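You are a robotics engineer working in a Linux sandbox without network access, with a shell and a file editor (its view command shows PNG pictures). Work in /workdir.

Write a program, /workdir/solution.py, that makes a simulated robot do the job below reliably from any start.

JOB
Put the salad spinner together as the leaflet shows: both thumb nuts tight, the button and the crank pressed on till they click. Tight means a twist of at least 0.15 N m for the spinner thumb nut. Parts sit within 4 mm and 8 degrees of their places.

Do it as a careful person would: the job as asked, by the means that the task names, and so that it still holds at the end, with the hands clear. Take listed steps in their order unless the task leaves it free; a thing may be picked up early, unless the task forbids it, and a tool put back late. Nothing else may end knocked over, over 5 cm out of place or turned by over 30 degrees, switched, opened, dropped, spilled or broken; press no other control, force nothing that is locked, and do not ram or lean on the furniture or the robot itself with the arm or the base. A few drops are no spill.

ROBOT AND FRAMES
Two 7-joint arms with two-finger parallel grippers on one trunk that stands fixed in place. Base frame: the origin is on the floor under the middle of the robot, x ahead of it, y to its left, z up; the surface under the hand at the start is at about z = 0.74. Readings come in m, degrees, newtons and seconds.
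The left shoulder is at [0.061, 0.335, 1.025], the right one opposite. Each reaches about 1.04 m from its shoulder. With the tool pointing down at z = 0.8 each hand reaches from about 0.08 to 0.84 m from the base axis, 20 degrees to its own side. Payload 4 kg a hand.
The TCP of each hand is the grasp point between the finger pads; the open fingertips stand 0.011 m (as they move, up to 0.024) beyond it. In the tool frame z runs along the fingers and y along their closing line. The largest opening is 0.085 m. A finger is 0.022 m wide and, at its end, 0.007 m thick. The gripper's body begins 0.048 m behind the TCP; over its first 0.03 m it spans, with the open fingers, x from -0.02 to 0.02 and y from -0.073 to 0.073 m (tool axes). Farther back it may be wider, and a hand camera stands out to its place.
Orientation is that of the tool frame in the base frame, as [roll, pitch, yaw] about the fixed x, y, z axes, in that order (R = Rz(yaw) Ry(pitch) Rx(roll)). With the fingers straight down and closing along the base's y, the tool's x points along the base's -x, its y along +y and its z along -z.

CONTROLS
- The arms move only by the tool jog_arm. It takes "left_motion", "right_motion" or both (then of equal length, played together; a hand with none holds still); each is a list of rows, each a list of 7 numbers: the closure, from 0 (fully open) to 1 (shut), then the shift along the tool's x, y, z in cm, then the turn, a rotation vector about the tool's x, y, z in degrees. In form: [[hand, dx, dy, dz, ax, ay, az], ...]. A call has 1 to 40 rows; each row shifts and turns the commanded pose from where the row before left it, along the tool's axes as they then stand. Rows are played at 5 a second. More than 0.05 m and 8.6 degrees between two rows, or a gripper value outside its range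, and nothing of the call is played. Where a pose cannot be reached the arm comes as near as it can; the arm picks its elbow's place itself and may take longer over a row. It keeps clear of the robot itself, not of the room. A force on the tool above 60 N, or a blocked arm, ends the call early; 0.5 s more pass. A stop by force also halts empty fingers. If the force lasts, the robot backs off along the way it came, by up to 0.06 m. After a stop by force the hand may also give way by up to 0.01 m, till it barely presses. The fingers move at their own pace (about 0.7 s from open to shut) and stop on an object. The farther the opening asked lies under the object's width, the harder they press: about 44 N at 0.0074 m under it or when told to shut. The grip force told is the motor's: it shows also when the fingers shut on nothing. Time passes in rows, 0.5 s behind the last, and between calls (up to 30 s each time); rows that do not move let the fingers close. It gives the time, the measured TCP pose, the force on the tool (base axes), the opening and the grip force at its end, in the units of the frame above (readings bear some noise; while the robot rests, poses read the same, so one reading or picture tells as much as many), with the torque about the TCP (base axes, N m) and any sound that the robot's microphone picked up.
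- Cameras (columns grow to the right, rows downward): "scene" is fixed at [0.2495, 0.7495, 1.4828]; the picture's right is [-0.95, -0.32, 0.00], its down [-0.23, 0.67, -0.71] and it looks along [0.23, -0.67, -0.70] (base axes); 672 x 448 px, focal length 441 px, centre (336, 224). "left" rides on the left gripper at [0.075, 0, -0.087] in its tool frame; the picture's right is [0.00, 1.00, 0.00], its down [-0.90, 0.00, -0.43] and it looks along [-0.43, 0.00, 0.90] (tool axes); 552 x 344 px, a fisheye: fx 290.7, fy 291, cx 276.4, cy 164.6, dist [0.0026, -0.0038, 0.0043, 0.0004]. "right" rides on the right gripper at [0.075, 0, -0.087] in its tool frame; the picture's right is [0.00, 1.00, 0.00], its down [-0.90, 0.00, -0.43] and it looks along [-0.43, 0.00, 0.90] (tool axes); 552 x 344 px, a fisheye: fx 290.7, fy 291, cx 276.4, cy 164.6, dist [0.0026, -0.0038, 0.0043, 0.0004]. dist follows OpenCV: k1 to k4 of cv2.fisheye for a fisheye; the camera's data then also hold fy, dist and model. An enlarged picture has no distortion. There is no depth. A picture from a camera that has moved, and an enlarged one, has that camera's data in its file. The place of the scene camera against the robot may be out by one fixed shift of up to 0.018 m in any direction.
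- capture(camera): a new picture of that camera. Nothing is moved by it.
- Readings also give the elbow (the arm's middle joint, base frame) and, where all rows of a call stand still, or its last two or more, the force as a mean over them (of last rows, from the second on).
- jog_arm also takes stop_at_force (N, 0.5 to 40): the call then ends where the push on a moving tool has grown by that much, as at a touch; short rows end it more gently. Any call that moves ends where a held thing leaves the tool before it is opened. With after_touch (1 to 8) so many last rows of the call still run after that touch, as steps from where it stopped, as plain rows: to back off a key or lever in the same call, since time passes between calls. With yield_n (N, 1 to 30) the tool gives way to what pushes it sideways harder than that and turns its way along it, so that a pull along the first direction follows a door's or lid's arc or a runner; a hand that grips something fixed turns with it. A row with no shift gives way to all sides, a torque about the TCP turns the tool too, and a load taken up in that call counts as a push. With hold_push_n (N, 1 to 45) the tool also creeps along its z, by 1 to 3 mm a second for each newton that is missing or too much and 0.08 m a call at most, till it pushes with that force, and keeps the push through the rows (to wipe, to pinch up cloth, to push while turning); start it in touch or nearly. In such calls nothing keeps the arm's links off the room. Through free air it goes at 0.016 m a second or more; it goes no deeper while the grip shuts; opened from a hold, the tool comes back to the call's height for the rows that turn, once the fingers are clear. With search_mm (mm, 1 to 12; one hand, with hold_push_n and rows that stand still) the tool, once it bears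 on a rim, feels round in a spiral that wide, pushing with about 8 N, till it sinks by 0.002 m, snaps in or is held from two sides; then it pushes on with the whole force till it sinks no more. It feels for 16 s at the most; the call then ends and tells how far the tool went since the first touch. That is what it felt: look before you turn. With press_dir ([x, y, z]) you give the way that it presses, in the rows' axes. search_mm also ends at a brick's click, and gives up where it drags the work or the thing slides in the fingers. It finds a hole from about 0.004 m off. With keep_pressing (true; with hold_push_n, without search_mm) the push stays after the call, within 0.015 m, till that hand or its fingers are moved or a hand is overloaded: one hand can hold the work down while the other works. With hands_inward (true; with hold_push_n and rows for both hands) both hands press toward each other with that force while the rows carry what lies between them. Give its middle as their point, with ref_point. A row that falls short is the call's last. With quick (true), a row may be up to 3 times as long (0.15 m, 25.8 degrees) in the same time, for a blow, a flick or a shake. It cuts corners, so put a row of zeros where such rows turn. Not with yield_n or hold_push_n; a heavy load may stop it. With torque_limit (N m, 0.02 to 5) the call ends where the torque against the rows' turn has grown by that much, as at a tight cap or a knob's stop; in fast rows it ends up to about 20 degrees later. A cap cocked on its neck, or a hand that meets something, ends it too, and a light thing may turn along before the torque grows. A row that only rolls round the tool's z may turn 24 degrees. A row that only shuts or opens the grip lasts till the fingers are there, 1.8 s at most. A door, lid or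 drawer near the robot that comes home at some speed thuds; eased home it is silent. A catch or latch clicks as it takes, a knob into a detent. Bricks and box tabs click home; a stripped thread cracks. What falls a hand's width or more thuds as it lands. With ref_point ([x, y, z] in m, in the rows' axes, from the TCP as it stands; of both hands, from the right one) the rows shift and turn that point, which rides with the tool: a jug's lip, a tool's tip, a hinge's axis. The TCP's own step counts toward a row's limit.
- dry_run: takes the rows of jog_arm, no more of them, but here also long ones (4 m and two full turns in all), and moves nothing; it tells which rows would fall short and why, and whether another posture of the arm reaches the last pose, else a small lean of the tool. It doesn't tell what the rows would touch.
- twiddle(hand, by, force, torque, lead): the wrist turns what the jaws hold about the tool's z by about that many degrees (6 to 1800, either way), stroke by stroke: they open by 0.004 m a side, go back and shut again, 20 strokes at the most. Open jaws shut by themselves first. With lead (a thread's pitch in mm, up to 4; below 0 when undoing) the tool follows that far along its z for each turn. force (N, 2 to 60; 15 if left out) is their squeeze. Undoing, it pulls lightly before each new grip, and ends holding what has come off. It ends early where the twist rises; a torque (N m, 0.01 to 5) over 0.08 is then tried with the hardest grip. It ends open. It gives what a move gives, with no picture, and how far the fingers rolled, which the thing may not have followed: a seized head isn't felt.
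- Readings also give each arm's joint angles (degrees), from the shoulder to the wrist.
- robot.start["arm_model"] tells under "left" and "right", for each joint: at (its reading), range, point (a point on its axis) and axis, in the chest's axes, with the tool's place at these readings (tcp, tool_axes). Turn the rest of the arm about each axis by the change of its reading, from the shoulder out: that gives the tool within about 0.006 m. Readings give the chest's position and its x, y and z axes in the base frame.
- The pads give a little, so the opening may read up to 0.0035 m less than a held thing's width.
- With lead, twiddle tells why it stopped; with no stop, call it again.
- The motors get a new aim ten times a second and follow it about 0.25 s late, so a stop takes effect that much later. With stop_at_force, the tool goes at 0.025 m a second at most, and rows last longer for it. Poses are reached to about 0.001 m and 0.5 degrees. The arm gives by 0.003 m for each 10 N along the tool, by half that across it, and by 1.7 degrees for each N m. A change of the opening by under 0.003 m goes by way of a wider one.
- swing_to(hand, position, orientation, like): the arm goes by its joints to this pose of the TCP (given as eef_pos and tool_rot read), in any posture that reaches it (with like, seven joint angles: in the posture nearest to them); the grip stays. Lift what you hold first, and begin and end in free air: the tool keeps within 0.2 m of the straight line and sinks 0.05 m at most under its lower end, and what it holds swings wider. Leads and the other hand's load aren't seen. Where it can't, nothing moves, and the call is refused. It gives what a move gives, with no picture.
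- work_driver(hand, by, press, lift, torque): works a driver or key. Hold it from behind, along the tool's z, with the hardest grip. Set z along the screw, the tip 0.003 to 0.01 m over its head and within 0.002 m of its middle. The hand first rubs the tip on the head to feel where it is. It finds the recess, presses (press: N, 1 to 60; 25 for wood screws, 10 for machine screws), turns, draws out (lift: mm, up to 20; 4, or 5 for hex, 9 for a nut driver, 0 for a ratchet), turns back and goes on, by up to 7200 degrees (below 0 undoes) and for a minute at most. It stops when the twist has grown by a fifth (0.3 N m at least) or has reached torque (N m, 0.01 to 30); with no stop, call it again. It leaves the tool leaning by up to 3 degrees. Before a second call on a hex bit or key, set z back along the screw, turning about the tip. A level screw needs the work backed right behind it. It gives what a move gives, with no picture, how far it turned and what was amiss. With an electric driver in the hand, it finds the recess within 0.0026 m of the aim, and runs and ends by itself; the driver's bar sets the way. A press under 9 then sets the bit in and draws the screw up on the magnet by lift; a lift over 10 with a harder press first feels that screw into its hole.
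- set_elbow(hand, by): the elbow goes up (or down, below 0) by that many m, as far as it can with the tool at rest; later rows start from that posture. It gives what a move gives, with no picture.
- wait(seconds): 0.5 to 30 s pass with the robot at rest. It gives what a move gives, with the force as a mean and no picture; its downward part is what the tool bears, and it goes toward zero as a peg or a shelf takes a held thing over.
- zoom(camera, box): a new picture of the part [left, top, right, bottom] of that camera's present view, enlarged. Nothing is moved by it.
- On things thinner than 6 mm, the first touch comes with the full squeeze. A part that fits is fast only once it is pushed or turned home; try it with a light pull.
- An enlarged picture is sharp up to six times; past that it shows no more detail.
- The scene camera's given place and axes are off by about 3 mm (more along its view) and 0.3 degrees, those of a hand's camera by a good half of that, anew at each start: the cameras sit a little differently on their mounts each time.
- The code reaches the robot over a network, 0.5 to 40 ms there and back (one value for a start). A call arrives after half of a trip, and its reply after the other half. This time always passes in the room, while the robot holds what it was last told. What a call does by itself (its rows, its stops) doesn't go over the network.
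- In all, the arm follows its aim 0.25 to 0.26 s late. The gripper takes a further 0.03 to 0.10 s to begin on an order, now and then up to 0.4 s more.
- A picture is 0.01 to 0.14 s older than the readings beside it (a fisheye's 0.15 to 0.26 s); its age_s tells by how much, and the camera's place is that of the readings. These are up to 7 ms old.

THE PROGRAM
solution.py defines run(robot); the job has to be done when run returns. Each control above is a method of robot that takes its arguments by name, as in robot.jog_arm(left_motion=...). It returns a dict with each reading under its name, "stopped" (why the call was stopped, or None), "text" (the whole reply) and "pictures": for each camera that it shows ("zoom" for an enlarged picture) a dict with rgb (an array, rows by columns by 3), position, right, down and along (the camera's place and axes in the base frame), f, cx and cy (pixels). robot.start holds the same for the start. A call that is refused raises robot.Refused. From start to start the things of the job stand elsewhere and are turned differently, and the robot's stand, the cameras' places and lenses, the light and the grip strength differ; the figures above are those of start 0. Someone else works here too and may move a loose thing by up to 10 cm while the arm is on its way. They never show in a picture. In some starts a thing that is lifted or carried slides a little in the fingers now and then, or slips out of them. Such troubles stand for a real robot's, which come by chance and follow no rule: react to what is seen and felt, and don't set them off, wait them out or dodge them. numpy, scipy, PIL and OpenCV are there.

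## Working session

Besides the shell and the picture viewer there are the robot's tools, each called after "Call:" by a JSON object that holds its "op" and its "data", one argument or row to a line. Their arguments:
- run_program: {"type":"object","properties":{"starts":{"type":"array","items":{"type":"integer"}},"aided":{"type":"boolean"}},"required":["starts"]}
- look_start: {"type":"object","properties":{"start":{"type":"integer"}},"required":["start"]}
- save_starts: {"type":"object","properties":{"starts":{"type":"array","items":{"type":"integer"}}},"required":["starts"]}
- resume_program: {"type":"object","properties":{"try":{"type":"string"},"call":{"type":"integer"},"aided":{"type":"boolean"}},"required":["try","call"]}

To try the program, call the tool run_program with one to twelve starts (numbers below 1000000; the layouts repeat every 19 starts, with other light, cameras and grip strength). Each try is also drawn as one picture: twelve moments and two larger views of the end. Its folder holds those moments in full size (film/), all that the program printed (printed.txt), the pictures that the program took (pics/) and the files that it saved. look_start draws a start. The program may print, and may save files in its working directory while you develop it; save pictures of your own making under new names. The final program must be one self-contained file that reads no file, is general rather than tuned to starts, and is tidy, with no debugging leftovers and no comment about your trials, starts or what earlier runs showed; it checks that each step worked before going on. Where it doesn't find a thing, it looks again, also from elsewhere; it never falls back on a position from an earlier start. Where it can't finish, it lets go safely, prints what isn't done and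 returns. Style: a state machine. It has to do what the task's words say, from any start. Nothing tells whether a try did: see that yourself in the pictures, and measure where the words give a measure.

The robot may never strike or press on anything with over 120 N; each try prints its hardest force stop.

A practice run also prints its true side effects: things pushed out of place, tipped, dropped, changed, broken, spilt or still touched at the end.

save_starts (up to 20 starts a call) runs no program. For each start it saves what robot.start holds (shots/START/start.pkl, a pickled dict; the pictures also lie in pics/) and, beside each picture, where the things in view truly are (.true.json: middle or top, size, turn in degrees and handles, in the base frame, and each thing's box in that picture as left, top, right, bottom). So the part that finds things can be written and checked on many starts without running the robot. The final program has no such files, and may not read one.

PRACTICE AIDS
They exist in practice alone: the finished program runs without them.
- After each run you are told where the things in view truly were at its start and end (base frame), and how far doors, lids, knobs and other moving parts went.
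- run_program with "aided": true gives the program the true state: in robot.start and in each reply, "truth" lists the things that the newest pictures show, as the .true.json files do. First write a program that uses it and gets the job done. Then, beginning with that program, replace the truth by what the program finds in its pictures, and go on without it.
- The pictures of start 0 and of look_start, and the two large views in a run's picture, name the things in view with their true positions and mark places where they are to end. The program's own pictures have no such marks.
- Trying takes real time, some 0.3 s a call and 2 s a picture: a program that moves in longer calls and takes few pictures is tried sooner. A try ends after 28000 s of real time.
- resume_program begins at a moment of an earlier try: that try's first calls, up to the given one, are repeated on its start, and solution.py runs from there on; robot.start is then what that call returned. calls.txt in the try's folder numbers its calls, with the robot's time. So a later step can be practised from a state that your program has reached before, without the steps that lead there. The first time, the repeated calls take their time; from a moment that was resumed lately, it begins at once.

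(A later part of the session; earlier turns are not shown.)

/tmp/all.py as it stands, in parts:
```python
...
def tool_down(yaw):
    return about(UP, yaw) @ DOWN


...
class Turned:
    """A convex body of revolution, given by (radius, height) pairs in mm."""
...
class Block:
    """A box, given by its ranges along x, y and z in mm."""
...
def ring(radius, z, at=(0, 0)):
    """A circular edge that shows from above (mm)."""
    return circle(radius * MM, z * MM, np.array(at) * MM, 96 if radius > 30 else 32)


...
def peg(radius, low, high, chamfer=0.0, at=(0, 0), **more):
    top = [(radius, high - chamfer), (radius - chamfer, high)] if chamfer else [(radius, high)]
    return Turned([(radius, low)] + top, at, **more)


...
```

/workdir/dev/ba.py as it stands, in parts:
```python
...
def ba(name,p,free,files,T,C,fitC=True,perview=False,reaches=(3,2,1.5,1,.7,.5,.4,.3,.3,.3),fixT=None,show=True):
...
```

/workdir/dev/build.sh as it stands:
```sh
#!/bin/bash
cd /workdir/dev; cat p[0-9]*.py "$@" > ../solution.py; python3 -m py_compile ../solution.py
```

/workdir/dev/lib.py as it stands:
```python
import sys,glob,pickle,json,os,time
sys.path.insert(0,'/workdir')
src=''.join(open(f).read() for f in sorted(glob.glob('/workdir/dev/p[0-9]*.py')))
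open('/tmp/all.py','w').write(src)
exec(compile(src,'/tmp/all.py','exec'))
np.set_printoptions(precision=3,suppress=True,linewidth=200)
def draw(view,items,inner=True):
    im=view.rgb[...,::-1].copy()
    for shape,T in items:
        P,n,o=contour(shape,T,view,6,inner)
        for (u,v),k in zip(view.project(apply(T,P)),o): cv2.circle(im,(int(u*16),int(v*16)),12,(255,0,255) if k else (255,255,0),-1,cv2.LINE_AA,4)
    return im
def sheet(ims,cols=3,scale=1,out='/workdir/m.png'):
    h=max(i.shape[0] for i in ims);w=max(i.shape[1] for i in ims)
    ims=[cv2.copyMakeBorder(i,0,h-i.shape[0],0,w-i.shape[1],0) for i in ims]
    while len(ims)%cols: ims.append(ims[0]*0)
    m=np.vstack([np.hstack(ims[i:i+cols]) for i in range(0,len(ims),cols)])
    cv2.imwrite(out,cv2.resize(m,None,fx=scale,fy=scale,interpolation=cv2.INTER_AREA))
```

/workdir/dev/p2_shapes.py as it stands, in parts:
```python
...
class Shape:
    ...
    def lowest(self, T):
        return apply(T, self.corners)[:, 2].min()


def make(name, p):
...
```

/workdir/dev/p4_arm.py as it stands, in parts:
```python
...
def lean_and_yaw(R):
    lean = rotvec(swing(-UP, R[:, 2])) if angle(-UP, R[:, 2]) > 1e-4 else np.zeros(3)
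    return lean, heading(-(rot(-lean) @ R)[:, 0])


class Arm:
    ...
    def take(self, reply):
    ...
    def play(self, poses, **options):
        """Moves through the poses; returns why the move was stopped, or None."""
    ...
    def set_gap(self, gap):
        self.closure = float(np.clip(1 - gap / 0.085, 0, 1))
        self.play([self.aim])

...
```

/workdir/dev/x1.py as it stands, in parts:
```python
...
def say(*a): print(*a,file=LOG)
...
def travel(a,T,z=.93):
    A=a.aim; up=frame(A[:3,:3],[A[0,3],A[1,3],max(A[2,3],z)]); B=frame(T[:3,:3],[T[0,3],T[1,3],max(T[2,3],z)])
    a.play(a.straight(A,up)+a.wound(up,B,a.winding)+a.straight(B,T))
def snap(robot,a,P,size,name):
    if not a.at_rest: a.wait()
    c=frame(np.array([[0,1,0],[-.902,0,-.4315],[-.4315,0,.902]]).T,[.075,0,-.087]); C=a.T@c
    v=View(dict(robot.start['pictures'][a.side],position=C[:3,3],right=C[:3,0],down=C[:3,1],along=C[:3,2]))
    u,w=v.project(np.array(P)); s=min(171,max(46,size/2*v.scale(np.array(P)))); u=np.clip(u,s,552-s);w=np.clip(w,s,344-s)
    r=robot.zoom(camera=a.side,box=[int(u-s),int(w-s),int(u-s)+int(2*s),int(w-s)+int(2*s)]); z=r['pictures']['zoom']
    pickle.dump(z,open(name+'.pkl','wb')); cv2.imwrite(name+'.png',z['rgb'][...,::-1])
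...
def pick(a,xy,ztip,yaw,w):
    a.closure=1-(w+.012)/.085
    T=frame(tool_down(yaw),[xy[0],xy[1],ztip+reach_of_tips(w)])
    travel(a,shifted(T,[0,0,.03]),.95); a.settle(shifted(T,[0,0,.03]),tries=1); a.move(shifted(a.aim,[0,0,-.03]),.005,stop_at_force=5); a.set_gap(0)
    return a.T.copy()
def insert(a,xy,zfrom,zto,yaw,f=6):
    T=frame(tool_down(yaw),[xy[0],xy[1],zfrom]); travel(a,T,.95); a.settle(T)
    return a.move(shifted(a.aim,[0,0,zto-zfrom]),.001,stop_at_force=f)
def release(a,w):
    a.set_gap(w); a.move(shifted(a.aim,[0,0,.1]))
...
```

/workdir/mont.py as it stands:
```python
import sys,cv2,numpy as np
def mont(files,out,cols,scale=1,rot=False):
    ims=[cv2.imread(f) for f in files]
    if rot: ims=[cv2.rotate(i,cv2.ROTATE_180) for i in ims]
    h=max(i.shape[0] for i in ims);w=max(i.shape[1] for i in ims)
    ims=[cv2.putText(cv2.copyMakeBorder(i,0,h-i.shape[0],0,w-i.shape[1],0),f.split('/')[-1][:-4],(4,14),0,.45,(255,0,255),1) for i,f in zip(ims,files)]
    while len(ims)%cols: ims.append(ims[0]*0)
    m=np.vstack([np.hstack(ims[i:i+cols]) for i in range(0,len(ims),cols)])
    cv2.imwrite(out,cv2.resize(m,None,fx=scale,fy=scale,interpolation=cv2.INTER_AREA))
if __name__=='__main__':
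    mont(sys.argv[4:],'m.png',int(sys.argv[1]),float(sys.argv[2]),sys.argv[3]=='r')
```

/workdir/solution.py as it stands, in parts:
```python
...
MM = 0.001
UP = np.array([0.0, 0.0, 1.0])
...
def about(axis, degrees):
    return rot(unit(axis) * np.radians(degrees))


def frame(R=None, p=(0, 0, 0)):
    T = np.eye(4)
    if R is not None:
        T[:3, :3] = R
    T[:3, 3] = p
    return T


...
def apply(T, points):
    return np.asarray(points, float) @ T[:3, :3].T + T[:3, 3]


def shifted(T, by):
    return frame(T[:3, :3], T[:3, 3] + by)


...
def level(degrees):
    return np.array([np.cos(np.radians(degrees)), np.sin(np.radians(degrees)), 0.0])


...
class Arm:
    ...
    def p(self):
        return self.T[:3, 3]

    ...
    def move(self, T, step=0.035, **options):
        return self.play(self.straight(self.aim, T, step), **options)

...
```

View /workdir/start0/pics/000_scene.png

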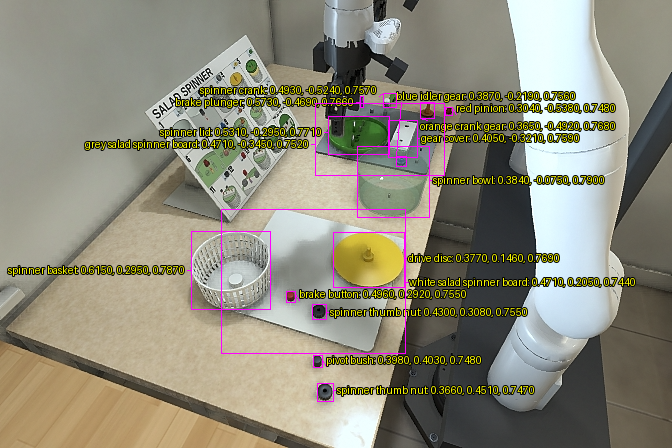

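```bash
cd /workdir/dev; cat > x3.py <<'E'
def run(robot):
    L,R=Arm(robot,'left',log),Arm(robot,'right',log)
    lid=frame(about(UP,-90),[.3837,-.0751,.833])
    def do(name,xy,zf,up,w,yaw0,at,yaw1,top,off=0,rel=None):
        say(name); o=lambda yaw:level(yaw)[:2]*off
        G=pick(R,np.array(xy)+[.0005,.0005]+o(yaw0),zf+up,yaw0,w); h=G[2,3]-zf
        R.move(shifted(R.aim,[0,0,.05])); snap(robot,R,R.p-[0,0,.022],.05 if w<.03 else .16,'hand_'+name)
        P=apply(lid,[at[0]*MM,at[1]*MM,0]); insert(R,P[:2]+o(yaw1),.833+top*MM+.004+h,.841+h,yaw1); say('foot',R.p[2]-h)
        R.move(shifted(R.aim,[0,0,-.002]),.001,stop_at_force=10); say('foot',R.p[2]-h)
        release(R,rel or w+.005); snap(robot,R,apply(lid,[.01,0,.02]),.15,'on_'+name)
    do('pinion',[.304,-.538],.74,.009,.015,-150,(0,0),-60,28)
    do('blue',[.387,-.219],.748,.009,.015,90,(22,0),-121,26,.004)
    do('orange',[.365,-.492],.748,.02,.011,-150,(54,0),180,26)
    do('plunger',[.573,-.469],.748,.021,.008,-150,(-24,0),-90,20)
    do('cover',[.405,-.321],.748,.008,.052,-90,(6,0),-90,50,rel=.065)
    r=robot.capture(camera='scene')
    for t in r['truth']: say(t['name'],t['centre'],t['yaw'],t['tilt'],t['foot_top_z'])
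E
./build.sh x1.py x3.py; sed -i '1i import pickle' ../solution.py
```

```text
(no output)
```

Call:
{"op": "resume_program", "data": {
  "try": "007_start0",
  "call": 88,
  "aided": true
}}

```text
start 0: the program crashed; ended at 134 s after 7 calls; force stops 0; side effects: ss pinion is still touched; picture: runs/008_start0/film.png
truly, at the start (base frame, m): spinner bowl middle [0.384, -0.075, 0.79], turned 1.0 degrees; pivot bush middle [0.398, 0.403, 0.748], turned 71.0 degrees; spinner basket middle [0.615, 0.295, 0.787], turned 162.0 degrees; drive disc middle [0.377, 0.146, 0.769], turned 10.0 degrees; spinner lid middle [0.531, -0.295, 0.771], turned -90.0 degrees; red pinion middle [0.304, -0.538, 0.748], turned 22.0 degrees; blue idler gear middle [0.387, -0.219, 0.756], turned 62.0 degrees; orange crank gear middle [0.365, -0.492, 0.768], turned -144.0 degrees; brake plunger middle [0.573, -0.469, 0.766], turned -123.0 degrees; gear cover middle [0.405, -0.321, 0.759], turned -90.0 degrees; spinner thumb nut middle [0.366, 0.451, 0.747], turned 90.0 degrees; spinner thumb nut middle [0.43, 0.308, 0.755], turned -13.0 degrees; brake button middle [0.496, 0.292, 0.755], turned -62.0 degrees; spinner crank middle [0.493, -0.524, 0.757], turned 169.0 degrees; grey salad spinner board middle [0.471, -0.345, 0.752], turned -90.0 degrees; white salad spinner board middle [0.471, 0.205, 0.744], turned -90.0 degrees
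truly, at the end (base frame, m): spinner bowl middle [0.383, -0.075, 0.79], turned 1.0 degrees; pivot bush middle [0.383, -0.075, 0.752], turned 70.0 degrees; spinner basket middle [0.383, -0.076, 0.786], turned 162.0 degrees; drive disc middle [0.383, -0.076, 0.84], turned 10.0 degrees; spinner lid middle [0.383, -0.075, 0.856], turned -90.0 degrees; red pinion middle [0.304, -0.539, 0.798], turned 22.0 degrees; blue idler gear middle [0.387, -0.219, 0.756], turned 62.0 degrees; orange crank gear middle [0.365, -0.492, 0.768], turned -144.0 degrees; brake plunger middle [0.573, -0.469, 0.766], turned -123.0 degrees; gear cover middle [0.405, -0.321, 0.759], turned -90.0 degrees; spinner thumb nut middle [0.366, 0.451, 0.747], turned 90.0 degrees; spinner thumb nut middle [0.43, 0.308, 0.755], turned -13.0 degrees; brake button middle [0.496, 0.292, 0.755], turned -62.0 degrees; spinner crank middle [0.493, -0.524, 0.757], turned 169.0 degrees; grey salad spinner board middle [0.471, -0.345, 0.752], turned -90.0 degrees; white salad spinner board middle [0.471, 0.205, 0.744], turned -90.0 degrees
Traceback (most recent call last):
  File "solution.py", line 559, in run
    do('pinion',[.304,-.538],.74,.009,.015,-150,(0,0),-60,28)
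    ~~^^^^^^^^^^^^^^^^^^^^^^^^^^^^^^^^^^^^^^^^^^^^^^^^^^^^^^^
  File "solution.py", line 555, in do
    R.move(shifted(R.aim,[0,0,.05])); snap(robot,R,R.p-[0,0,.022],.05 if w<.03 else .16,'hand_'+name)
                                      ~~~~^^^^^^^^^^^^^^^^^^^^^^^^^^^^^^^^^^^^^^^^^^^^^^^^^^^^^^^^^^^
  File "solution.py", line 532, in snap
    v=View(dict(robot.start['pictures'][a.side],position=C[:3,3],right=C[:3,0],down=C[:3,1],along=C[:3,2]))
                ~~~~~~~~~~~~~~~~~~~~~~~^^^^^^^^
KeyError: 'right'
```

```bash
cd /workdir/dev; sed -i "s#robot.start\['pictures'\]\[a.side\]#pickle.load(open('/workdir/shots/0/start.pkl','rb'))['pictures'][a.side]#" x1.py; sed -i '1i import pickle' x1.py; ./build.sh x1.py x3.py
```

```text
(no output)
```

Call:
{"op": "resume_program", "data": {
  "try": "007_start0",
  "call": 88,
  "aided": true
}}

```text
start 0: the program ran to its end; ended at 274 s after 102 calls; force stops 0; side effects: none; picture: runs/009_start0/film.png
truly, at the start (base frame, m): spinner bowl middle [0.384, -0.075, 0.79], turned 1.0 degrees; pivot bush middle [0.398, 0.403, 0.748], turned 71.0 degrees; spinner basket middle [0.615, 0.295, 0.787], turned 162.0 degrees; drive disc middle [0.377, 0.146, 0.769], turned 10.0 degrees; spinner lid middle [0.531, -0.295, 0.771], turned -90.0 degrees; red pinion middle [0.304, -0.538, 0.748], turned 22.0 degrees; blue idler gear middle [0.387, -0.219, 0.756], turned 62.0 degrees; orange crank gear middle [0.365, -0.492, 0.768], turned -144.0 degrees; brake plunger middle [0.573, -0.469, 0.766], turned -123.0 degrees; gear cover middle [0.405, -0.321, 0.759], turned -90.0 degrees; spinner thumb nut middle [0.366, 0.451, 0.747], turned 90.0 degrees; spinner thumb nut middle [0.43, 0.308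, 0.755], turned -13.0 degrees; brake button middle [0.496, 0.292, 0.755], turned -62.0 degrees; spinner crank middle [0.493, -0.524, 0.757], turned 169.0 degrees; grey salad spinner board middle [0.471, -0.345, 0.752], turned -90.0 degrees; white salad spinner board middle [0.471, 0.205, 0.744], turned -90.0 degrees
truly, at the end (base frame, m): spinner bowl middle [0.383, -0.075, 0.79], turned 1.0 degrees; spinner basket middle [0.384, -0.075, 0.786], turned 162.0 degrees; drive disc middle [0.383, -0.075, 0.84], turned 10.0 degrees; spinner lid middle [0.384, -0.075, 0.856], turned -90.0 degrees; orange crank gear middle [0.384, -0.13, 0.863], turned -174.0 degrees; brake plunger middle [0.384, -0.051, 0.861], turned -64.0 degrees; gear cover middle [0.384, -0.081, 0.855], turned -90.0 degrees; spinner thumb nut middle [0.366, 0.451, 0.747], turned 90.0 degrees; spinner thumb nut middle [0.43, 0.308, 0.755], turned -13.0 degrees; brake button middle [0.496, 0.292, 0.755], turned -62.0 degrees; spinner crank middle [0.493, -0.524, 0.757], turned 169.0 degrees; white salad spinner board middle [0.471, 0.205, 0.744], turned -90.0 degrees; grey salad spinner board middle [0.471, -0.345, 0.752], turned -90.0 degrees; salad spinner leaflet middle [0.805, -0.077, 0.873], turned -92.0 degrees
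```

```bash
cd /workdir; grep -n -E "^[a-z]|stop|touch|click|sound|heard" runs/009_start0/log.txt | cut -c1-330 | head -50; python3 mont.py 5 0.5 n runs/009_start0/hand_{pinion,blue,orange,plunger,cover}.png runs/009_start0/on_{pinion,blue,orange,plunger,cover}.png
```

```text
3:pinion
13:  144.6 r [383.4 -73.6 876. ] yaw-60.1 [ 0.1 -0. ] F [ 0.5 -0.6  1.2] Mz 0.01 gap15.3 43.7 w251 el [ 23 -25 140] stopped in row 25 (right hand): the force on the tool changed by as much as was asked; the commanded pose now lies on the row's line, as far along as the tool got
14:foot 0.8428
16:foot 0.8428
20:blue
35:  176.6 r [ 381.8 -100.8  890. ] yaw-120.8 [0.  0.2] F [-0.3 -0.2  0. ] Mz 0.02 gap14.9 43.7 w199 el [ 21 -26 141] stopped in row 10 (right hand): the force on the tool changed by as much as was asked; the commanded pose now lies on the row's line, as far along as the tool got
36:foot 0.8574
38:foot 0.8575
42:orange
58:foot 0.843
60:foot 0.8429
64:plunger
80:foot 0.8424999999999999
82:foot 0.8423999999999999
86:cover
102:  269.3 r [383.5 -80.5 871.4] yaw-90.0 [-0.1 -0.2] F [-0.9 -0.9  0.4] Mz -0.05 gap52.1 43.3 w222 el [ 24 -26 140] stopped in row 7 (right hand): the force on the tool changed by as much as was asked; the commanded pose now lies on the row's line, as far along as the tool got
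103:foot 0.844
105:foot 0.8442000000000001
109:spinner bowl [0.383, -0.075, 0.79] 1.0 0 [0.74, 0.84]
110:spinner basket [0.384, -0.075, 0.786] 162.0 0 [0.747, 0.825]
111:drive disc [0.383, -0.075, 0.84] 10.0 0 [0.819, 0.861]
112:spinner lid [0.384, -0.075, 0.856] -90.0 0 [0.833, 0.879]
113:red pinion [0.383, -0.075, 0.851] 111.0 0 [0.843, 0.86]
114:blue idler gear [0.384, -0.097, 0.851] -150.0 0 [0.843, 0.86]
115:orange crank gear [0.384, -0.13, 0.863] -174.0 0 [0.843, 0.883]
116:brake plunger [0.384, -0.051, 0.861] -64.0 0 [0.843, 0.879]
117:gear cover [0.384, -0.081, 0.855] -90.0 1 [0.843, 0.868]
118:spinner thumb nut [0.366, 0.451, 0.747] 90.0 0 [0.74, 0.754]
119:spinner thumb nut [0.43, 0.308, 0.755] -13.0 0 [0.748, 0.762]
120:brake button [0.496, 0.292, 0.755] -62.0 0 [0.748, 0.762]
121:spinner crank [0.493, -0.524, 0.757] 169.0 22 [0.724, 0.79]
122:white salad spinner board [0.471, 0.205, 0.744] -90.0 0 [0.74, 0.748]
123:grey salad spinner board [0.471, -0.345, 0.752] -90.0 0 [0.74, 0.764]
124:salad spinner leaflet [0.805, -0.077, 0.873] -92.0 0 [0.74, 1.005]
```

View /workdir/m.png

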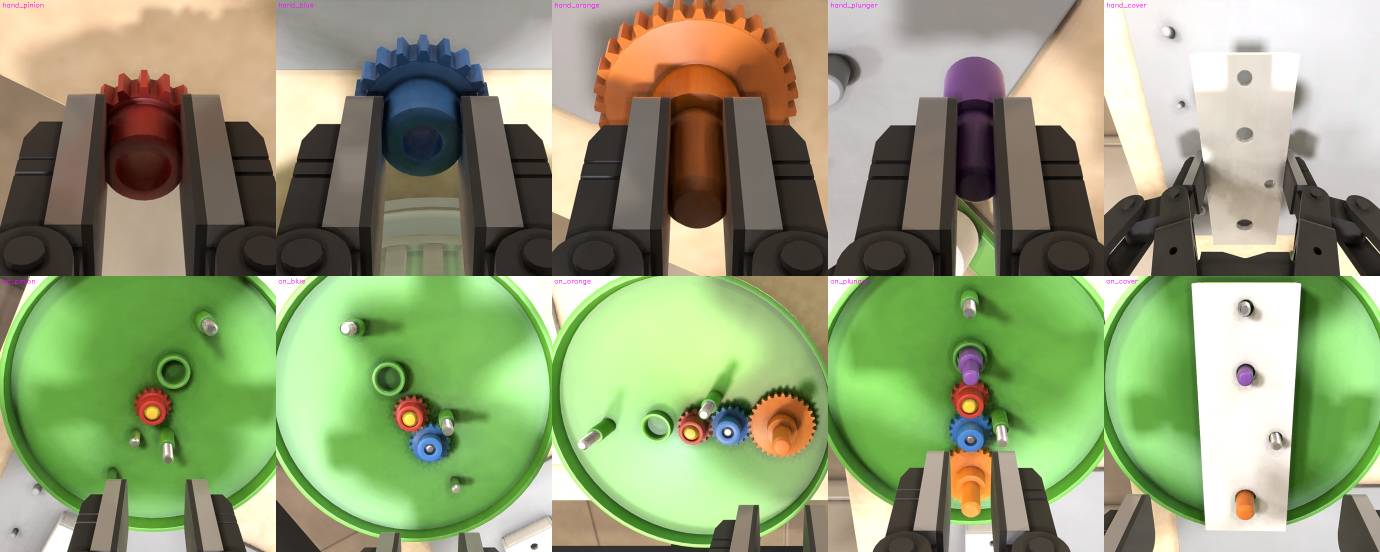

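```bash
cd /workdir/dev; tail -2 ../runs/009_start0/calls.txt; cat > x4.py <<'E'
def run(robot):
    L,R=Arm(robot,'left',log),Arm(robot,'right',log); L.closure=.5
    lid=frame(about(UP,-90),[.3833,-.0750,.833])
    travel(R,frame(tool_down(-100),[.42,-.36,1.02]))
    def tr(*ns):
        r=robot.capture(camera='scene')
        for t in r['truth']:
            if any(n in t['name'] for n in ns): say('   T',t['name'],t['centre'],t['yaw'],t['tilt'],t['foot_top_z'],[ (k,v) for k,v in t.items() if k not in('name','centre','yaw','tilt','foot_top_z','size','box')])
    G=pick(L,[.4296,.3082],.748+.006,90,.025); h=G[2,3]-.748
    L.move(shifted(L.aim,[0,0,.05])); snap(robot,L,L.p-[0,0,.022],.05,'hand_nut')
    P=apply(lid,[-.056,0,0]); insert(L,P[:2],.883+h,.866+h,90); say('foot',L.p[2]-h); tr('nut','lid','bowl')
    for k in range(3):
        L.take(robot.twiddle(hand='left',by=720,lead=1.0,torque=.2,force=15)); L.aim=L.T; say(L.reply['text'].split('\n')[-1]); tr('nut','lid','bowl','cover')
        snap(robot,L,L.p-[0,0,.022],.05,'tw%d'%k)
E
./build.sh x1.py x4.py
```

```text
189 273.9 s zoom
190 273.9 s capture
```

Call:
{"op": "resume_program", "data": {
  "try": "009_start0",
  "call": 190,
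  "aided": true
}}

```text
start 0: the program ran to its end; ended at 440 s after 28 calls; force stops 0; side effects: ss nut1 is still touched; picture: runs/010_start0/film.png
truly, at the start (base frame, m): spinner bowl middle [0.384, -0.075, 0.79], turned 1.0 degrees; pivot bush middle [0.398, 0.403, 0.748], turned 71.0 degrees; spinner basket middle [0.615, 0.295, 0.787], turned 162.0 degrees; drive disc middle [0.377, 0.146, 0.769], turned 10.0 degrees; spinner lid middle [0.531, -0.295, 0.771], turned -90.0 degrees; red pinion middle [0.304, -0.538, 0.748], turned 22.0 degrees; blue idler gear middle [0.387, -0.219, 0.756], turned 62.0 degrees; orange crank gear middle [0.365, -0.492, 0.768], turned -144.0 degrees; brake plunger middle [0.573, -0.469, 0.766], turned -123.0 degrees; gear cover middle [0.405, -0.321, 0.759], turned -90.0 degrees; spinner thumb nut middle [0.366, 0.451, 0.747], turned 90.0 degrees; spinner thumb nut middle [0.43, 0.308, 0.755], turned -13.0 degrees; brake button middle [0.496, 0.292, 0.755], turned -62.0 degrees; spinner crank middle [0.493, -0.524, 0.757], turned 169.0 degrees; grey salad spinner board middle [0.471, -0.345, 0.752], turned -90.0 degrees; white salad spinner board middle [0.471, 0.205, 0.744], turned -90.0 degrees
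truly, at the end (base frame, m): spinner bowl middle [0.384, -0.073, 0.79], turned -1.0 degrees; spinner basket middle [0.384, -0.073, 0.786], turned 163.0 degrees; drive disc middle [0.384, -0.073, 0.84], turned 11.0 degrees; spinner lid middle [0.385, -0.072, 0.856], turned -99.0 degrees; orange crank gear middle [0.376, -0.126, 0.863], turned -179.0 degrees; gear cover middle [0.384, -0.079, 0.855], turned -99.0 degrees; spinner thumb nut middle [0.366, 0.451, 0.747], turned 90.0 degrees; spinner thumb nut middle [0.394, -0.017, 0.876], turned -177.0 degrees; brake button middle [0.496, 0.292, 0.755], turned -62.0 degrees; spinner crank middle [0.493, -0.524, 0.757], turned 169.0 degrees; grey salad spinner board middle [0.471, -0.345, 0.752], turned -90.0 degrees; white salad spinner board middle [0.471, 0.205, 0.744], turned -90.0 degrees; salad spinner leaflet middle [0.805, -0.077, 0.873], turned -92.0 degrees
```

```bash
cd /workdir; tail -n +8 runs/010_start0/log.txt | cut -c1-420
```

```text
  284.1 l [430.  309.  777.3] yaw89.9 [0.1 0.1] F [-1.1  0.   0.9] Mz 0.01 gap24.9 44.1 w98 el [ 30  33 137] 
  285.0 l [430.  309.  828.1] yaw89.9 [0.  0.1] F [ 0.2  0.  -0.1] Mz -0.01 gap24.9 43.4 w97 el [ 25  34 140] 
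  286.1 l [430.  308.9 827.6] yaw89.9 [0.1 0.1] F [ 0.4 -0.8  0. ] Mz 0.01 gap24.9 43.8 w97 el [ 25  34 140] 
  289.6 l [384.2 -20.6 913.6] yaw90.0 [-0.3 -0.1] F [ 0.  -0.2  0.6] Mz -0.02 gap24.9 44.6 w143 el [ 23  20 139] 
  290.6 l [384.2 -20.4 913.7] yaw90.0 [-0.2  0. ] F [0.1 0.4 0.1] Mz -0.01 gap24.9 43.9 w143 el [ 23  20 139] 
  291.4 l [383.7 -18.4 911.6] yaw90.0 [0.3 0.1] F [-0.4  1.1  0.1] Mz -0.01 gap24.9 43.9 w143 el [ 23  20 139] 
  292.4 l [383.8 -18.5 911.8] yaw90.0 [0.2 0.1] F [-0.1 -0.3 -0.2] Mz 0.05 gap24.9 43.5 w143 el [ 23  20 139] 
  293.1 l [382.5 -18.9 911.6] yaw90.0 [0.3 0.1] F [ 0.2  0.  -0.4] Mz 0.0 gap24.9 43.4 w144 el [ 23  20 139] 
  294.1 l [382.6 -18.9 911.6] yaw90.0 [0.2 0.1] F [-0.3 -0.4 -0.6] Mz -0.01 gap24.9 43.8 w144 el [ 23  20 139] 
  294.8 l [383.3 -18.9 913.2] yaw90.1 [-0.3 -0.1] F [-0.1 -0.3  0.1] Mz -0.03 gap24.9 43.9 w143 el [ 23  20 139] 
  298.6 l [383.1 -18.4 902.5] yaw90.1 [-0.2 -0.1] F [0.2 0.7 0.2] Mz 0.02 gap24.9 43.7 w144 el [ 23  20 138] stopped in row 16 (left hand): the force on the tool changed by as much as was asked; the commanded pose now lies on the row's line, as far along as the tool got
foot 0.8732
   T spinner bowl [0.383, -0.075, 0.79] 1.0 0 [0.74, 0.84] []
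   T spinner lid [0.383, -0.075, 0.856] -90.0 0 [0.833, 0.879] []
   T spinner thumb nut [0.366, 0.451, 0.747] 90.0 0 [0.74, 0.754] []
   T spinner thumb nut [0.383, -0.019, 0.88] -12.0 0 [0.873, 0.887] []
  357.1 l [383.5 -18.2 900.5] yaw89.7 [-0.7 -0.9] F [0.1 0.2 0.4] Mz -0.02 gap37.9 0.0 w149 el [ 25  21 138] fingers rolled: 720.0 strokes: 6
strokes: 6
   T spinner bowl [0.382, -0.075, 0.79] 1.0 0 [0.74, 0.84] []
   T spinner lid [0.382, -0.075, 0.856] -92.0 0 [0.833, 0.879] []
   T gear cover [0.382, -0.081, 0.858] -93.0 2 [0.843, 0.873] []
   T spinner thumb nut [0.366, 0.451, 0.747] 90.0 0 [0.74, 0.754] []
   T spinner thumb nut [0.384, -0.019, 0.878] -13.0 0 [0.871, 0.885] []
  358.2 l [383.5 -18.2 900.5] yaw89.7 [-0.7 -0.9] F [-0.3 -1.   0. ] Mz 0.02 gap37.9 0.1 w149 el [ 25  21 138] 
  418.3 l [382.7 -18.7 903.5] yaw89.2 [-0.5 -1.9] F [ 0.2 -0.2  0.1] Mz -0.03 gap37.9 0.0 w151 el [ 25  22 138] fingers rolled: 720.0 strokes: 6
strokes: 6
   T spinner bowl [0.381, -0.075, 0.79] 2.0 0 [0.74, 0.84] []
   T spinner lid [0.38, -0.075, 0.856] -93.0 0 [0.833, 0.879] []
   T gear cover [0.38, -0.081, 0.855] -93.0 1 [0.843, 0.868] []
   T spinner thumb nut [0.366, 0.451, 0.747] 90.0 0 [0.74, 0.754] []
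   T spinner thumb nut [0.384, -0.019, 0.876] -12.0 0 [0.869, 0.883] []
  439.5 l [383.1 -19.1 906.3] yaw98.8 [-0.2 -2.8] F [ 0.   0.  -0.4] Mz 0.01 gap0.0 35.2 w160 el [ 24  21 139] fingers rolled: 170.0 strokes: 2 stopped: the grip shut on nothing
stopped: the grip shut on nothing
   T spinner bowl [0.384, -0.073, 0.79] -1.0 0 [0.74, 0.84] []
   T spinner lid [0.385, -0.072, 0.856] -99.0 0 [0.833, 0.879] []
   T gear cover [0.384, -0.079, 0.855] -99.0 1 [0.843, 0.868] []
   T spinner thumb nut [0.366, 0.451, 0.747] 90.0 0 [0.74, 0.754] []
   T spinner thumb nut [0.394, -0.017, 0.876] -177.0 0 [0.869, 0.883] []
```

```bash
cd /workdir; ls -l --time-style=full-iso runs/010_start0 runs/009_start0 | awk '{print $7,$9}' | grep -E "solution|log|film.png|hand_nut|hand_pinion"; sed -n 200,212p runs/010_start0/calls.txt | cut -c1-100; python3 - <<'E'
import json,glob
for s in range(19):
    d={}
    for f in glob.glob(f'shots/{s}/pics/*.true.json'):
        for t in json.load(open(f))['things']: d[t['name']]=t
    print(s,[d[n]['yaw'] if n in d else None for n in('spinner bowl','spinner lid','grey salad spinner board','white salad spinner board')],end='; ')
E
```

```text
00:00:00.000000000 film.png
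18:26:17.372932390 hand_pinion.pkl
18:26:17.402298604 hand_pinion.png
18:31:43.442301560 log.txt
18:25:54.908515160 solution.py
00:00:00.000000000 film.png
18:38:21.336843590 hand_nut.pkl
18:38:21.362305167 hand_nut.png
18:49:18.290311124 log.txt
18:33:09.091301675 solution.py
200 289.6 s jog_arm
201 290.6 s wait
202 291.4 s jog_arm
203 292.4 s wait
204 293.1 s jog_arm
205 294.1 s wait
206 294.8 s jog_arm
207 298.6 s jog_arm
208 298.6 s capture
209 357.1 s twiddle
210 357.1 s capture
211 358.2 s wait
212 358.2 s zoom
0 [1.0, -90.0, -90.0, -90.0]; 1 [-95.0, -89.0, -89.0, -90.0]; 2 [-81.0, -90.0, -90.0, -90.0]; 3 [175.0, -90.0, -90.0, -90.0]; 4 [-1.0, -90.0, -90.0, -90.0]; 5 [-80.0, -79.0, -90.0, -90.0]; 6 [-84.0, -90.0, -90.0, -90.0]; 7 [-94.0, -90.0, -90.0, -90.0]; 8 [-96.0, -90.0, -90.0, -90.0]; 9 [-11.0, -90.0, -90.0, -90.0]; 10 [-179.0, -90.0, -90.0, -90.0]; 11 [-173.0, -90.0, -90.0, -90.0]; 12 [176.0, -91.0, -91.0, -90.0]; 13 [-4.0, -90.0, -90.0, -90.0]; 14 [-74.0, -90.0, -90.0, -89.0]; 15 [-98.0, -90.0, -90.0, -90.0]; 16 [82.0, 179.0, -90.0, -91.0]; 17 [-101.0, -92.0, -92.0, -90.0]; 18 [-90.0, -90.0, -90.0, -90.0]; 
```

```bash
cd /workdir/dev; cat > x5.py <<'E'
import time
def run(robot):
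    L,R=Arm(robot,'left',log),Arm(robot,'right',log); L.closure=1
    def tr(*ns):
        r=robot.capture(camera='scene')
        say('   T',[(t['name'][-5:],t['centre'],t['yaw'],t['tilt'],t['foot_top_z'][0]) for t in r['truth'] if any(n in t['name'] for n in ns) and t['centre'][2]>.77])
    p=L.p.copy(); z=p[2]; y0=90-L.winding+50
    def pose(y,z): return frame(tool_down(y),[p[0],p[1],z])
    # tool +z turn = clockwise from above = yaw decreasing
    hi=90+(320-L.winding); lo=hi-264
    def back(y_from):
        L.set_gap(.031); n=int(np.ceil(abs(hi-y_from)/23.5)); L.play([pose(y,z) for y in np.linspace(y_from,hi,n+1)[1:]])
    back(90)
    for k in range(14):
        L.set_gap(0); ys=np.linspace(hi,lo,13)[1:]
        st=L.play([pose(y,z-(hi-y)/360*MM) for y in ys],torque_limit=.1)
        y=hi-((hi-lean_and_yaw(L.T[:3,:3])[1]+20)%360-20); z-=(hi-y)/360*MM
        if k%3==0 or st: tr('nut','lid','bowl','cover')
        if st: break
        back(y)
    say('real',time.time())
    for k in range(4):
        L.move(L.aim@frame(about(UP,3)));
    tr('nut','lid','bowl','cover')
E
./build.sh x1.py x5.py
```

```text
(no output)
```

Call:
{"op": "resume_program", "data": {
  "try": "010_start0",
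  "call": 207,
  "aided": true
}}

```text
start 0: the program ran to its end; ended at 389 s after 45 calls; force stops 0; side effects: ss nut1 is still touched; picture: runs/011_start0/film.png
truly, at the start (base frame, m): spinner bowl middle [0.384, -0.075, 0.79], turned 1.0 degrees; pivot bush middle [0.398, 0.403, 0.748], turned 71.0 degrees; spinner basket middle [0.615, 0.295, 0.787], turned 162.0 degrees; drive disc middle [0.377, 0.146, 0.769], turned 10.0 degrees; spinner lid middle [0.531, -0.295, 0.771], turned -90.0 degrees; red pinion middle [0.304, -0.538, 0.748], turned 22.0 degrees; blue idler gear middle [0.387, -0.219, 0.756], turned 62.0 degrees; orange crank gear middle [0.365, -0.492, 0.768], turned -144.0 degrees; brake plunger middle [0.573, -0.469, 0.766], turned -123.0 degrees; gear cover middle [0.405, -0.321, 0.759], turned -90.0 degrees; spinner thumb nut middle [0.366, 0.451, 0.747], turned 90.0 degrees; spinner thumb nut middle [0.43, 0.308, 0.755], turned -13.0 degrees; brake button middle [0.496, 0.292, 0.755], turned -62.0 degrees; spinner crank middle [0.493, -0.524, 0.757], turned 169.0 degrees; grey salad spinner board middle [0.471, -0.345, 0.752], turned -90.0 degrees; white salad spinner board middle [0.471, 0.205, 0.744], turned -90.0 degrees
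truly, at the end (base frame, m): spinner bowl middle [0.368, -0.072, 0.79], turned 2.0 degrees; spinner basket middle [0.368, -0.072, 0.786], turned 155.0 degrees; drive disc middle [0.368, -0.072, 0.84], turned 3.0 degrees; spinner lid middle [0.368, -0.072, 0.856], turned -106.0 degrees; orange crank gear middle [0.353, -0.124, 0.863], turned 174.0 degrees; gear cover middle [0.366, -0.079, 0.855], turned -105.0 degrees; spinner thumb nut middle [0.366, 0.451, 0.747], turned 90.0 degrees; spinner thumb nut middle [0.383, -0.018, 0.874], turned -42.0 degrees; brake button middle [0.496, 0.292, 0.755], turned -62.0 degrees; spinner crank middle [0.493, -0.524, 0.757], turned 169.0 degrees; grey salad spinner board middle [0.471, -0.345, 0.752], turned -90.0 degrees; white salad spinner board middle [0.471, 0.205, 0.744], turned -90.0 degrees; salad spinner leaflet middle [0.805, -0.077, 0.873], turned -92.0 degrees
```

```bash
cd /workdir; cut -c1-250 runs/011_start0/log.txt | sed 's/el \[.*\] //' | grep -v "gap3"
```

```text
  298.6 l [383.  -18.5 902.3] yaw90.1 [-0.2 -0.1] F [-0.4  0.4  0. ] Mz 0.01 gap24.7 44.4 w144 stopped in row 16 (left hand): the force on the tool changed by as much as was asked; the commanded pose now lies on the row's line, as fa
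  298.6 r [ 420.  -359.2 1019.8] yaw-99.5 [0.  0.2] F [-0.4 -0.5 -0.3] Mz -0.01 gap84.8 0.0 w264 stopped in row 16 (left hand): the force on the tool changed by as much as was asked; the commanded pose now lies on the row's line, as 
  303.4 l [382.8 -18.3 902.5] yaw-93.4 [ 0.1 -0.1] F [-0.2  0.5  0.1] Mz 0.01 gap24.8 43.3 w267 
  307.4 l [383.9 -17.5 901.9] yaw2.3 [-0.2 -0.1] F [-0.6  0.5  1.8] Mz 0.02 gap24.8 43.6 w95 
   T [(' bowl', [0.383, -0.074, 0.79], 1.0, 0, 0.74), ('r lid', [0.383, -0.074, 0.856], -92.0, 0, 0.833), ('cover', [0.383, -0.081, 0.858], -92.0, 2, 0.843), ('b nut', [0.385, -0.018, 0.879], 83.0, 0, 0.872)]
  313.6 l [383.5 -19.  901. ] yaw-93.3 [0.  0.1] F [0.7 0.3 0.8] Mz 0.03 gap25.1 43.4 w267 
  317.6 l [383.1 -18.6 900.2] yaw2.2 [-0.2 -0.1] F [ 0.5 -1.4  1. ] Mz -0.01 gap25.1 43.5 w95 
  323.7 l [382.7 -18.7 899.9] yaw-93.5 [ 0.3 -0.2] F [-0.6  1.2  0.3] Mz 0.02 gap25.0 44.1 w267 
  327.6 l [383.8 -18.3 899.1] yaw2.5 [-0.1 -0.1] F [0.1 1.3 1.9] Mz 0.0 gap25.0 43.4 w96 
  333.9 l [383.2 -18.7 899.1] yaw-93.5 [ 0.1 -0.2] F [0.4 0.4 0.7] Mz 0.02 gap25.0 43.7 w270 
  337.9 l [383.1 -18.6 898.3] yaw2.4 [-0.1 -0. ] F [0.8 0.8 2.2] Mz -0.02 gap25.0 43.5 w95 
   T [(' bowl', [0.379, -0.074, 0.79], 2.0, 0, 0.74), ('r lid', [0.379, -0.075, 0.856], -94.0, 0, 0.833), ('cover', [0.378, -0.082, 0.858], -94.0, 2, 0.843), ('b nut', [0.383, -0.019, 0.877], 12.0, 0, 0.87)]
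  344.0 l [382.7 -18.9 897.1] yaw-93.4 [-0.1  0. ] F [ 0.  -0.5 -0.1] Mz 0.03 gap24.8 43.4 w269 
  348.1 l [383.1 -18.3 896.7] yaw2.3 [-0.1 -0.1] F [ 0.4  0.9 -0.2] Mz 0.03 gap24.8 43.9 w93 
  354.3 l [383.2 -18.8 896. ] yaw-93.3 [-0.1 -0.2] F [0.8 1.2 0. ] Mz 0.02 gap25.5 43.6 w269 
  358.3 l [383.5 -18.5 895.1] yaw2.4 [-0.1 -0.1] F [ 0.  -1.1  0.8] Mz -0.02 gap25.5 43.5 w93 
  364.3 l [383.2 -18.9 894.7] yaw-93.5 [-0.  -0.2] F [ 1.   0.7 -0.6] Mz 0.0 gap25.3 43.9 w269 
  368.4 l [382.7 -18.7 894.1] yaw2.3 [-0.1 -0.1] F [0.1 0.3 0.1] Mz -0.04 gap25.3 43.7 w95 
   T [(' bowl', [0.375, -0.074, 0.79], 4.0, 0, 0.74), ('r lid', [0.374, -0.074, 0.856], -98.0, 0, 0.833), ('cover', [0.373, -0.081, 0.855], -98.0, 1, 0.843), ('b nut', [0.382, -0.018, 0.875], -61.0, 0, 0.868)]
  374.2 l [382.8 -19.1 893.9] yaw-93.5 [ 0.1 -0. ] F [-1.2 -0.4  0.8] Mz -0.02 gap24.9 44.1 w266 
  378.2 l [383.2 -18.7 893. ] yaw2.4 [-0.2 -0.1] F [-0.1  0.6  2. ] Mz -0.01 gap24.9 43.5 w93 
  384.2 l [383.2 -18.7 893. ] yaw-93.1 [-0.1  0. ] F [ 0.4 -0.4  0.4] Mz 0.04 gap24.7 43.9 w267 
  385.7 l [383.1 -17.7 892.6] yaw-157.7 [ 0.2 -0.1] F [-1.9  0.3  0.1] Mz -0.11 gap24.7 43.6 w230 stopped in row 4 (left hand): the torque grew by the amount asked; the commanded pose is now the measured one
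   T [(' bowl', [0.378, -0.073, 0.79], 9.0, 0, 0.74), ('r lid', [0.378, -0.073, 0.856], -95.0, 0, 0.833), ('cover', [0.377, -0.08, 0.855], -94.0, 0, 0.844), ('b nut', [0.383, -0.018, 0.874], -30.0, 0, 0.867)]
real 1797879689.8651888
  386.5 l [384.  -18.6 892.7] yaw-160.3 [ 0.2 -0.2] F [ 1.1  1.  -0.4] Mz 0.08 gap24.7 44.2 w228 
  387.2 l [383.9 -18.8 892.7] yaw-163.4 [ 0.3 -0.2] F [1.1 0.4 0.3] Mz 0.05 gap24.7 44.1 w225 
  387.9 l [383.4 -18.2 892.8] yaw-166.5 [ 0.2 -0.3] F [-0.3 -0.7 -0.7] Mz 0.09 gap24.7 44.3 w223 
  388.6 l [383.4 -18.4 892.8] yaw-169.5 [ 0.2 -0.3] F [-0.4 -0.5 -0.9] Mz 0.07 gap24.7 43.7 w220 
   T [(' bowl', [0.368, -0.072, 0.79], 2.0, 0, 0.74), ('r lid', [0.368, -0.072, 0.856], -106.0, 0, 0.833), ('cover', [0.366, -0.079, 0.855], -105.0, 0, 0.844), ('b nut', [0.383, -0.018, 0.874], -42.0, 0, 0.867)]
```

```bash
cd /workdir; ls runs/004_start0/*crank_* ; python3 mont.py 3 0.8 n runs/004_start0/spinner_crank_*.png;  python3 - <<'E'
import json,glob
for s in range(19):
    d={}
    for f in glob.glob(f'shots/{s}/pics/*.true.json'):
        for t in json.load(open(f))['things']: d[t['name']]=t
    t=d.get('spinner crank'); print(s,t and (t['centre'],t['yaw'],t['tilt'],t['foot_top_z']))
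E
```

```text
runs/004_start0/orange_crank_gear_0_0.pkl
runs/004_start0/orange_crank_gear_0_0.png
runs/004_start0/orange_crank_gear_0_62.pkl
runs/004_start0/orange_crank_gear_0_62.png
runs/004_start0/spinner_crank_0_0.pkl
runs/004_start0/spinner_crank_0_0.png
runs/004_start0/spinner_crank_0_62.pkl
runs/004_start0/spinner_crank_0_62.png
runs/004_start0/spinner_crank_60_62.pkl
runs/004_start0/spinner_crank_60_62.png
0 ([0.493, -0.524, 0.757], 169.0, 22, [0.724, 0.79])
1 ([0.41, -0.197, 0.761], -86.0, 32, [0.725, 0.798])
2 ([0.38, -0.287, 0.765], 78.0, 22, [0.732, 0.798])
3 ([0.534, -0.387, 0.758], 146.0, 90, [0.747, 0.768])
4 ([0.546, -0.382, 0.765], -117.0, 22, [0.732, 0.798])
5 ([0.55, -0.469, 0.75], -144.0, 90, [0.739, 0.76])
6 ([0.496, -0.507, 0.757], 149.0, 22, [0.724, 0.79])
7 ([0.518, -0.629, 0.757], 120.0, 22, [0.724, 0.79])
8 ([0.572, -0.501, 0.766], -63.0, 24, [0.732, 0.8])
9 ([0.329, -0.344, 0.765], -86.0, 22, [0.732, 0.798])
10 ([0.481, -0.486, 0.757], 87.0, 22, [0.724, 0.79])
11 ([0.356, -0.45, 0.754], 99.0, 89, [0.737, 0.771])
12 ([0.333, -0.399, 0.765], -139.0, 22, [0.732, 0.798])
13 ([0.575, -0.523, 0.75], 171.0, 90, [0.739, 0.76])
14 ([0.559, -0.506, 0.757], 42.0, 22, [0.724, 0.79])
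15 ([0.307, -0.099, 0.761], -151.0, 32, [0.725, 0.798])
16 ([0.345, -0.551, 0.75], 56.0, 90, [0.739, 0.76])
17 ([0.497, -0.377, 0.765], -127.0, 22, [0.732, 0.798])
18 ([0.526, -0.402, 0.761], -31.0, 32, [0.725, 0.798])
```

View /workdir/m.png

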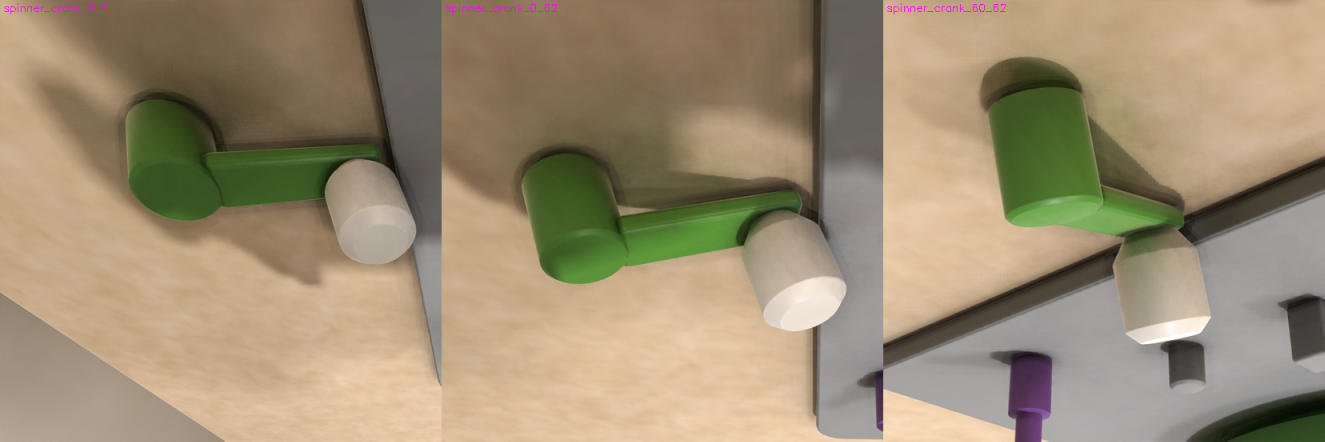

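```bash
cd /workdir/dev; cat >> p2_shapes.py <<'E'
    if name == 'crank':
        k = (p['kx'], 0)
        return S(name, 'green', [peg(p['r'], 0, p['h'], p['c']), Block((p['r'] - 2, p['L']), (-p['w'], p['w']), (p['z0'], p['z1'])),
                 Turned([(p['r0'], p['z1']), (p['kr'], p['k0']), (p['kr'], p['k1']), (p['r1'], p['H'])], k, colour='white')], [ring(p['r1'], p['H'], k)], False)
E
cat > m2.py <<'E'
from ba import *
C=pickle.load(open('Cr.pk','rb'))
p=dict(r=10,h=21,c=.8,L=50,w=6,z0=16,z1=20.5,kx=44,kr=9,r0=6,k0=25,k1=43,r1=6.5,H=46)
R=about(UP,79)@about([0,1,0],22); T=frame(R,np.array([.493,-.524,.757])-R@[.0215,0,.023])
fs=sorted(glob.glob('../runs/004_start0/spinner_crank_*.pkl'))
T,C,p,v=ba('crank',p,[],fs,T,C,False,True,(4,3,2,1.5,1,1),show=False)
T,C,p,v=ba('crank',p,list(p),fs,T,C,False,True,(2,1.5,1,1,.7,.5,.5,.4,.3,.3))
print(make('crank',p).lowest(T),T)
E
python3 m2.py
```

```text
crank T [ 488.647 -551.952  743.572] tilt 21.03 yaw 79.58 C [-0.955 -1.266  1.37 ] [ 0.069 -0.11  -0.016]
{'r': 10.0, 'h': 21.0, 'c': 0.8, 'L': 50.0, 'w': 6.0, 'z0': 16.0, 'z1': 20.5, 'kx': 44.0, 'kr': 9.0, 'r0': 6.0, 'k0': 25.0, 'k1': 43.0, 'r1': 6.5, 'H': 46.0}
med [0.261, 0.186, 0.332]
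[[ 0.02   0.066 -0.105]
 [ 0.048 -0.105  0.016]
 [ 0.008 -0.027 -0.015]]
crank T [ 487.979 -552.167  743.895] tilt 21.19 yaw 79.12 C [-0.955 -1.266  1.37 ] [ 0.069 -0.11  -0.016]
{'r': 9.45, 'h': 21.67, 'c': 0.99, 'L': 50.03, 'w': 6.2, 'z0': 15.82, 'z1': 20.6, 'kx': 43.3, 'kr': 9.95, 'r0': 5.59, 'k0': 26.42, 'k1': 43.05, 'r1': 7.03, 'H': 45.93}
med [0.084, 0.054, 0.045]
[[ 0.016 -0.027 -0.046]
 [-0.017 -0.07   0.078]
 [-0.007 -0.008  0.009]]
0.7404799865993721 [[ 0.176 -0.982  0.072  0.488]
 [ 0.916  0.19   0.354 -0.552]
 [-0.361  0.003  0.932  0.744]
 [ 0.     0.     0.     1.   ]]
```

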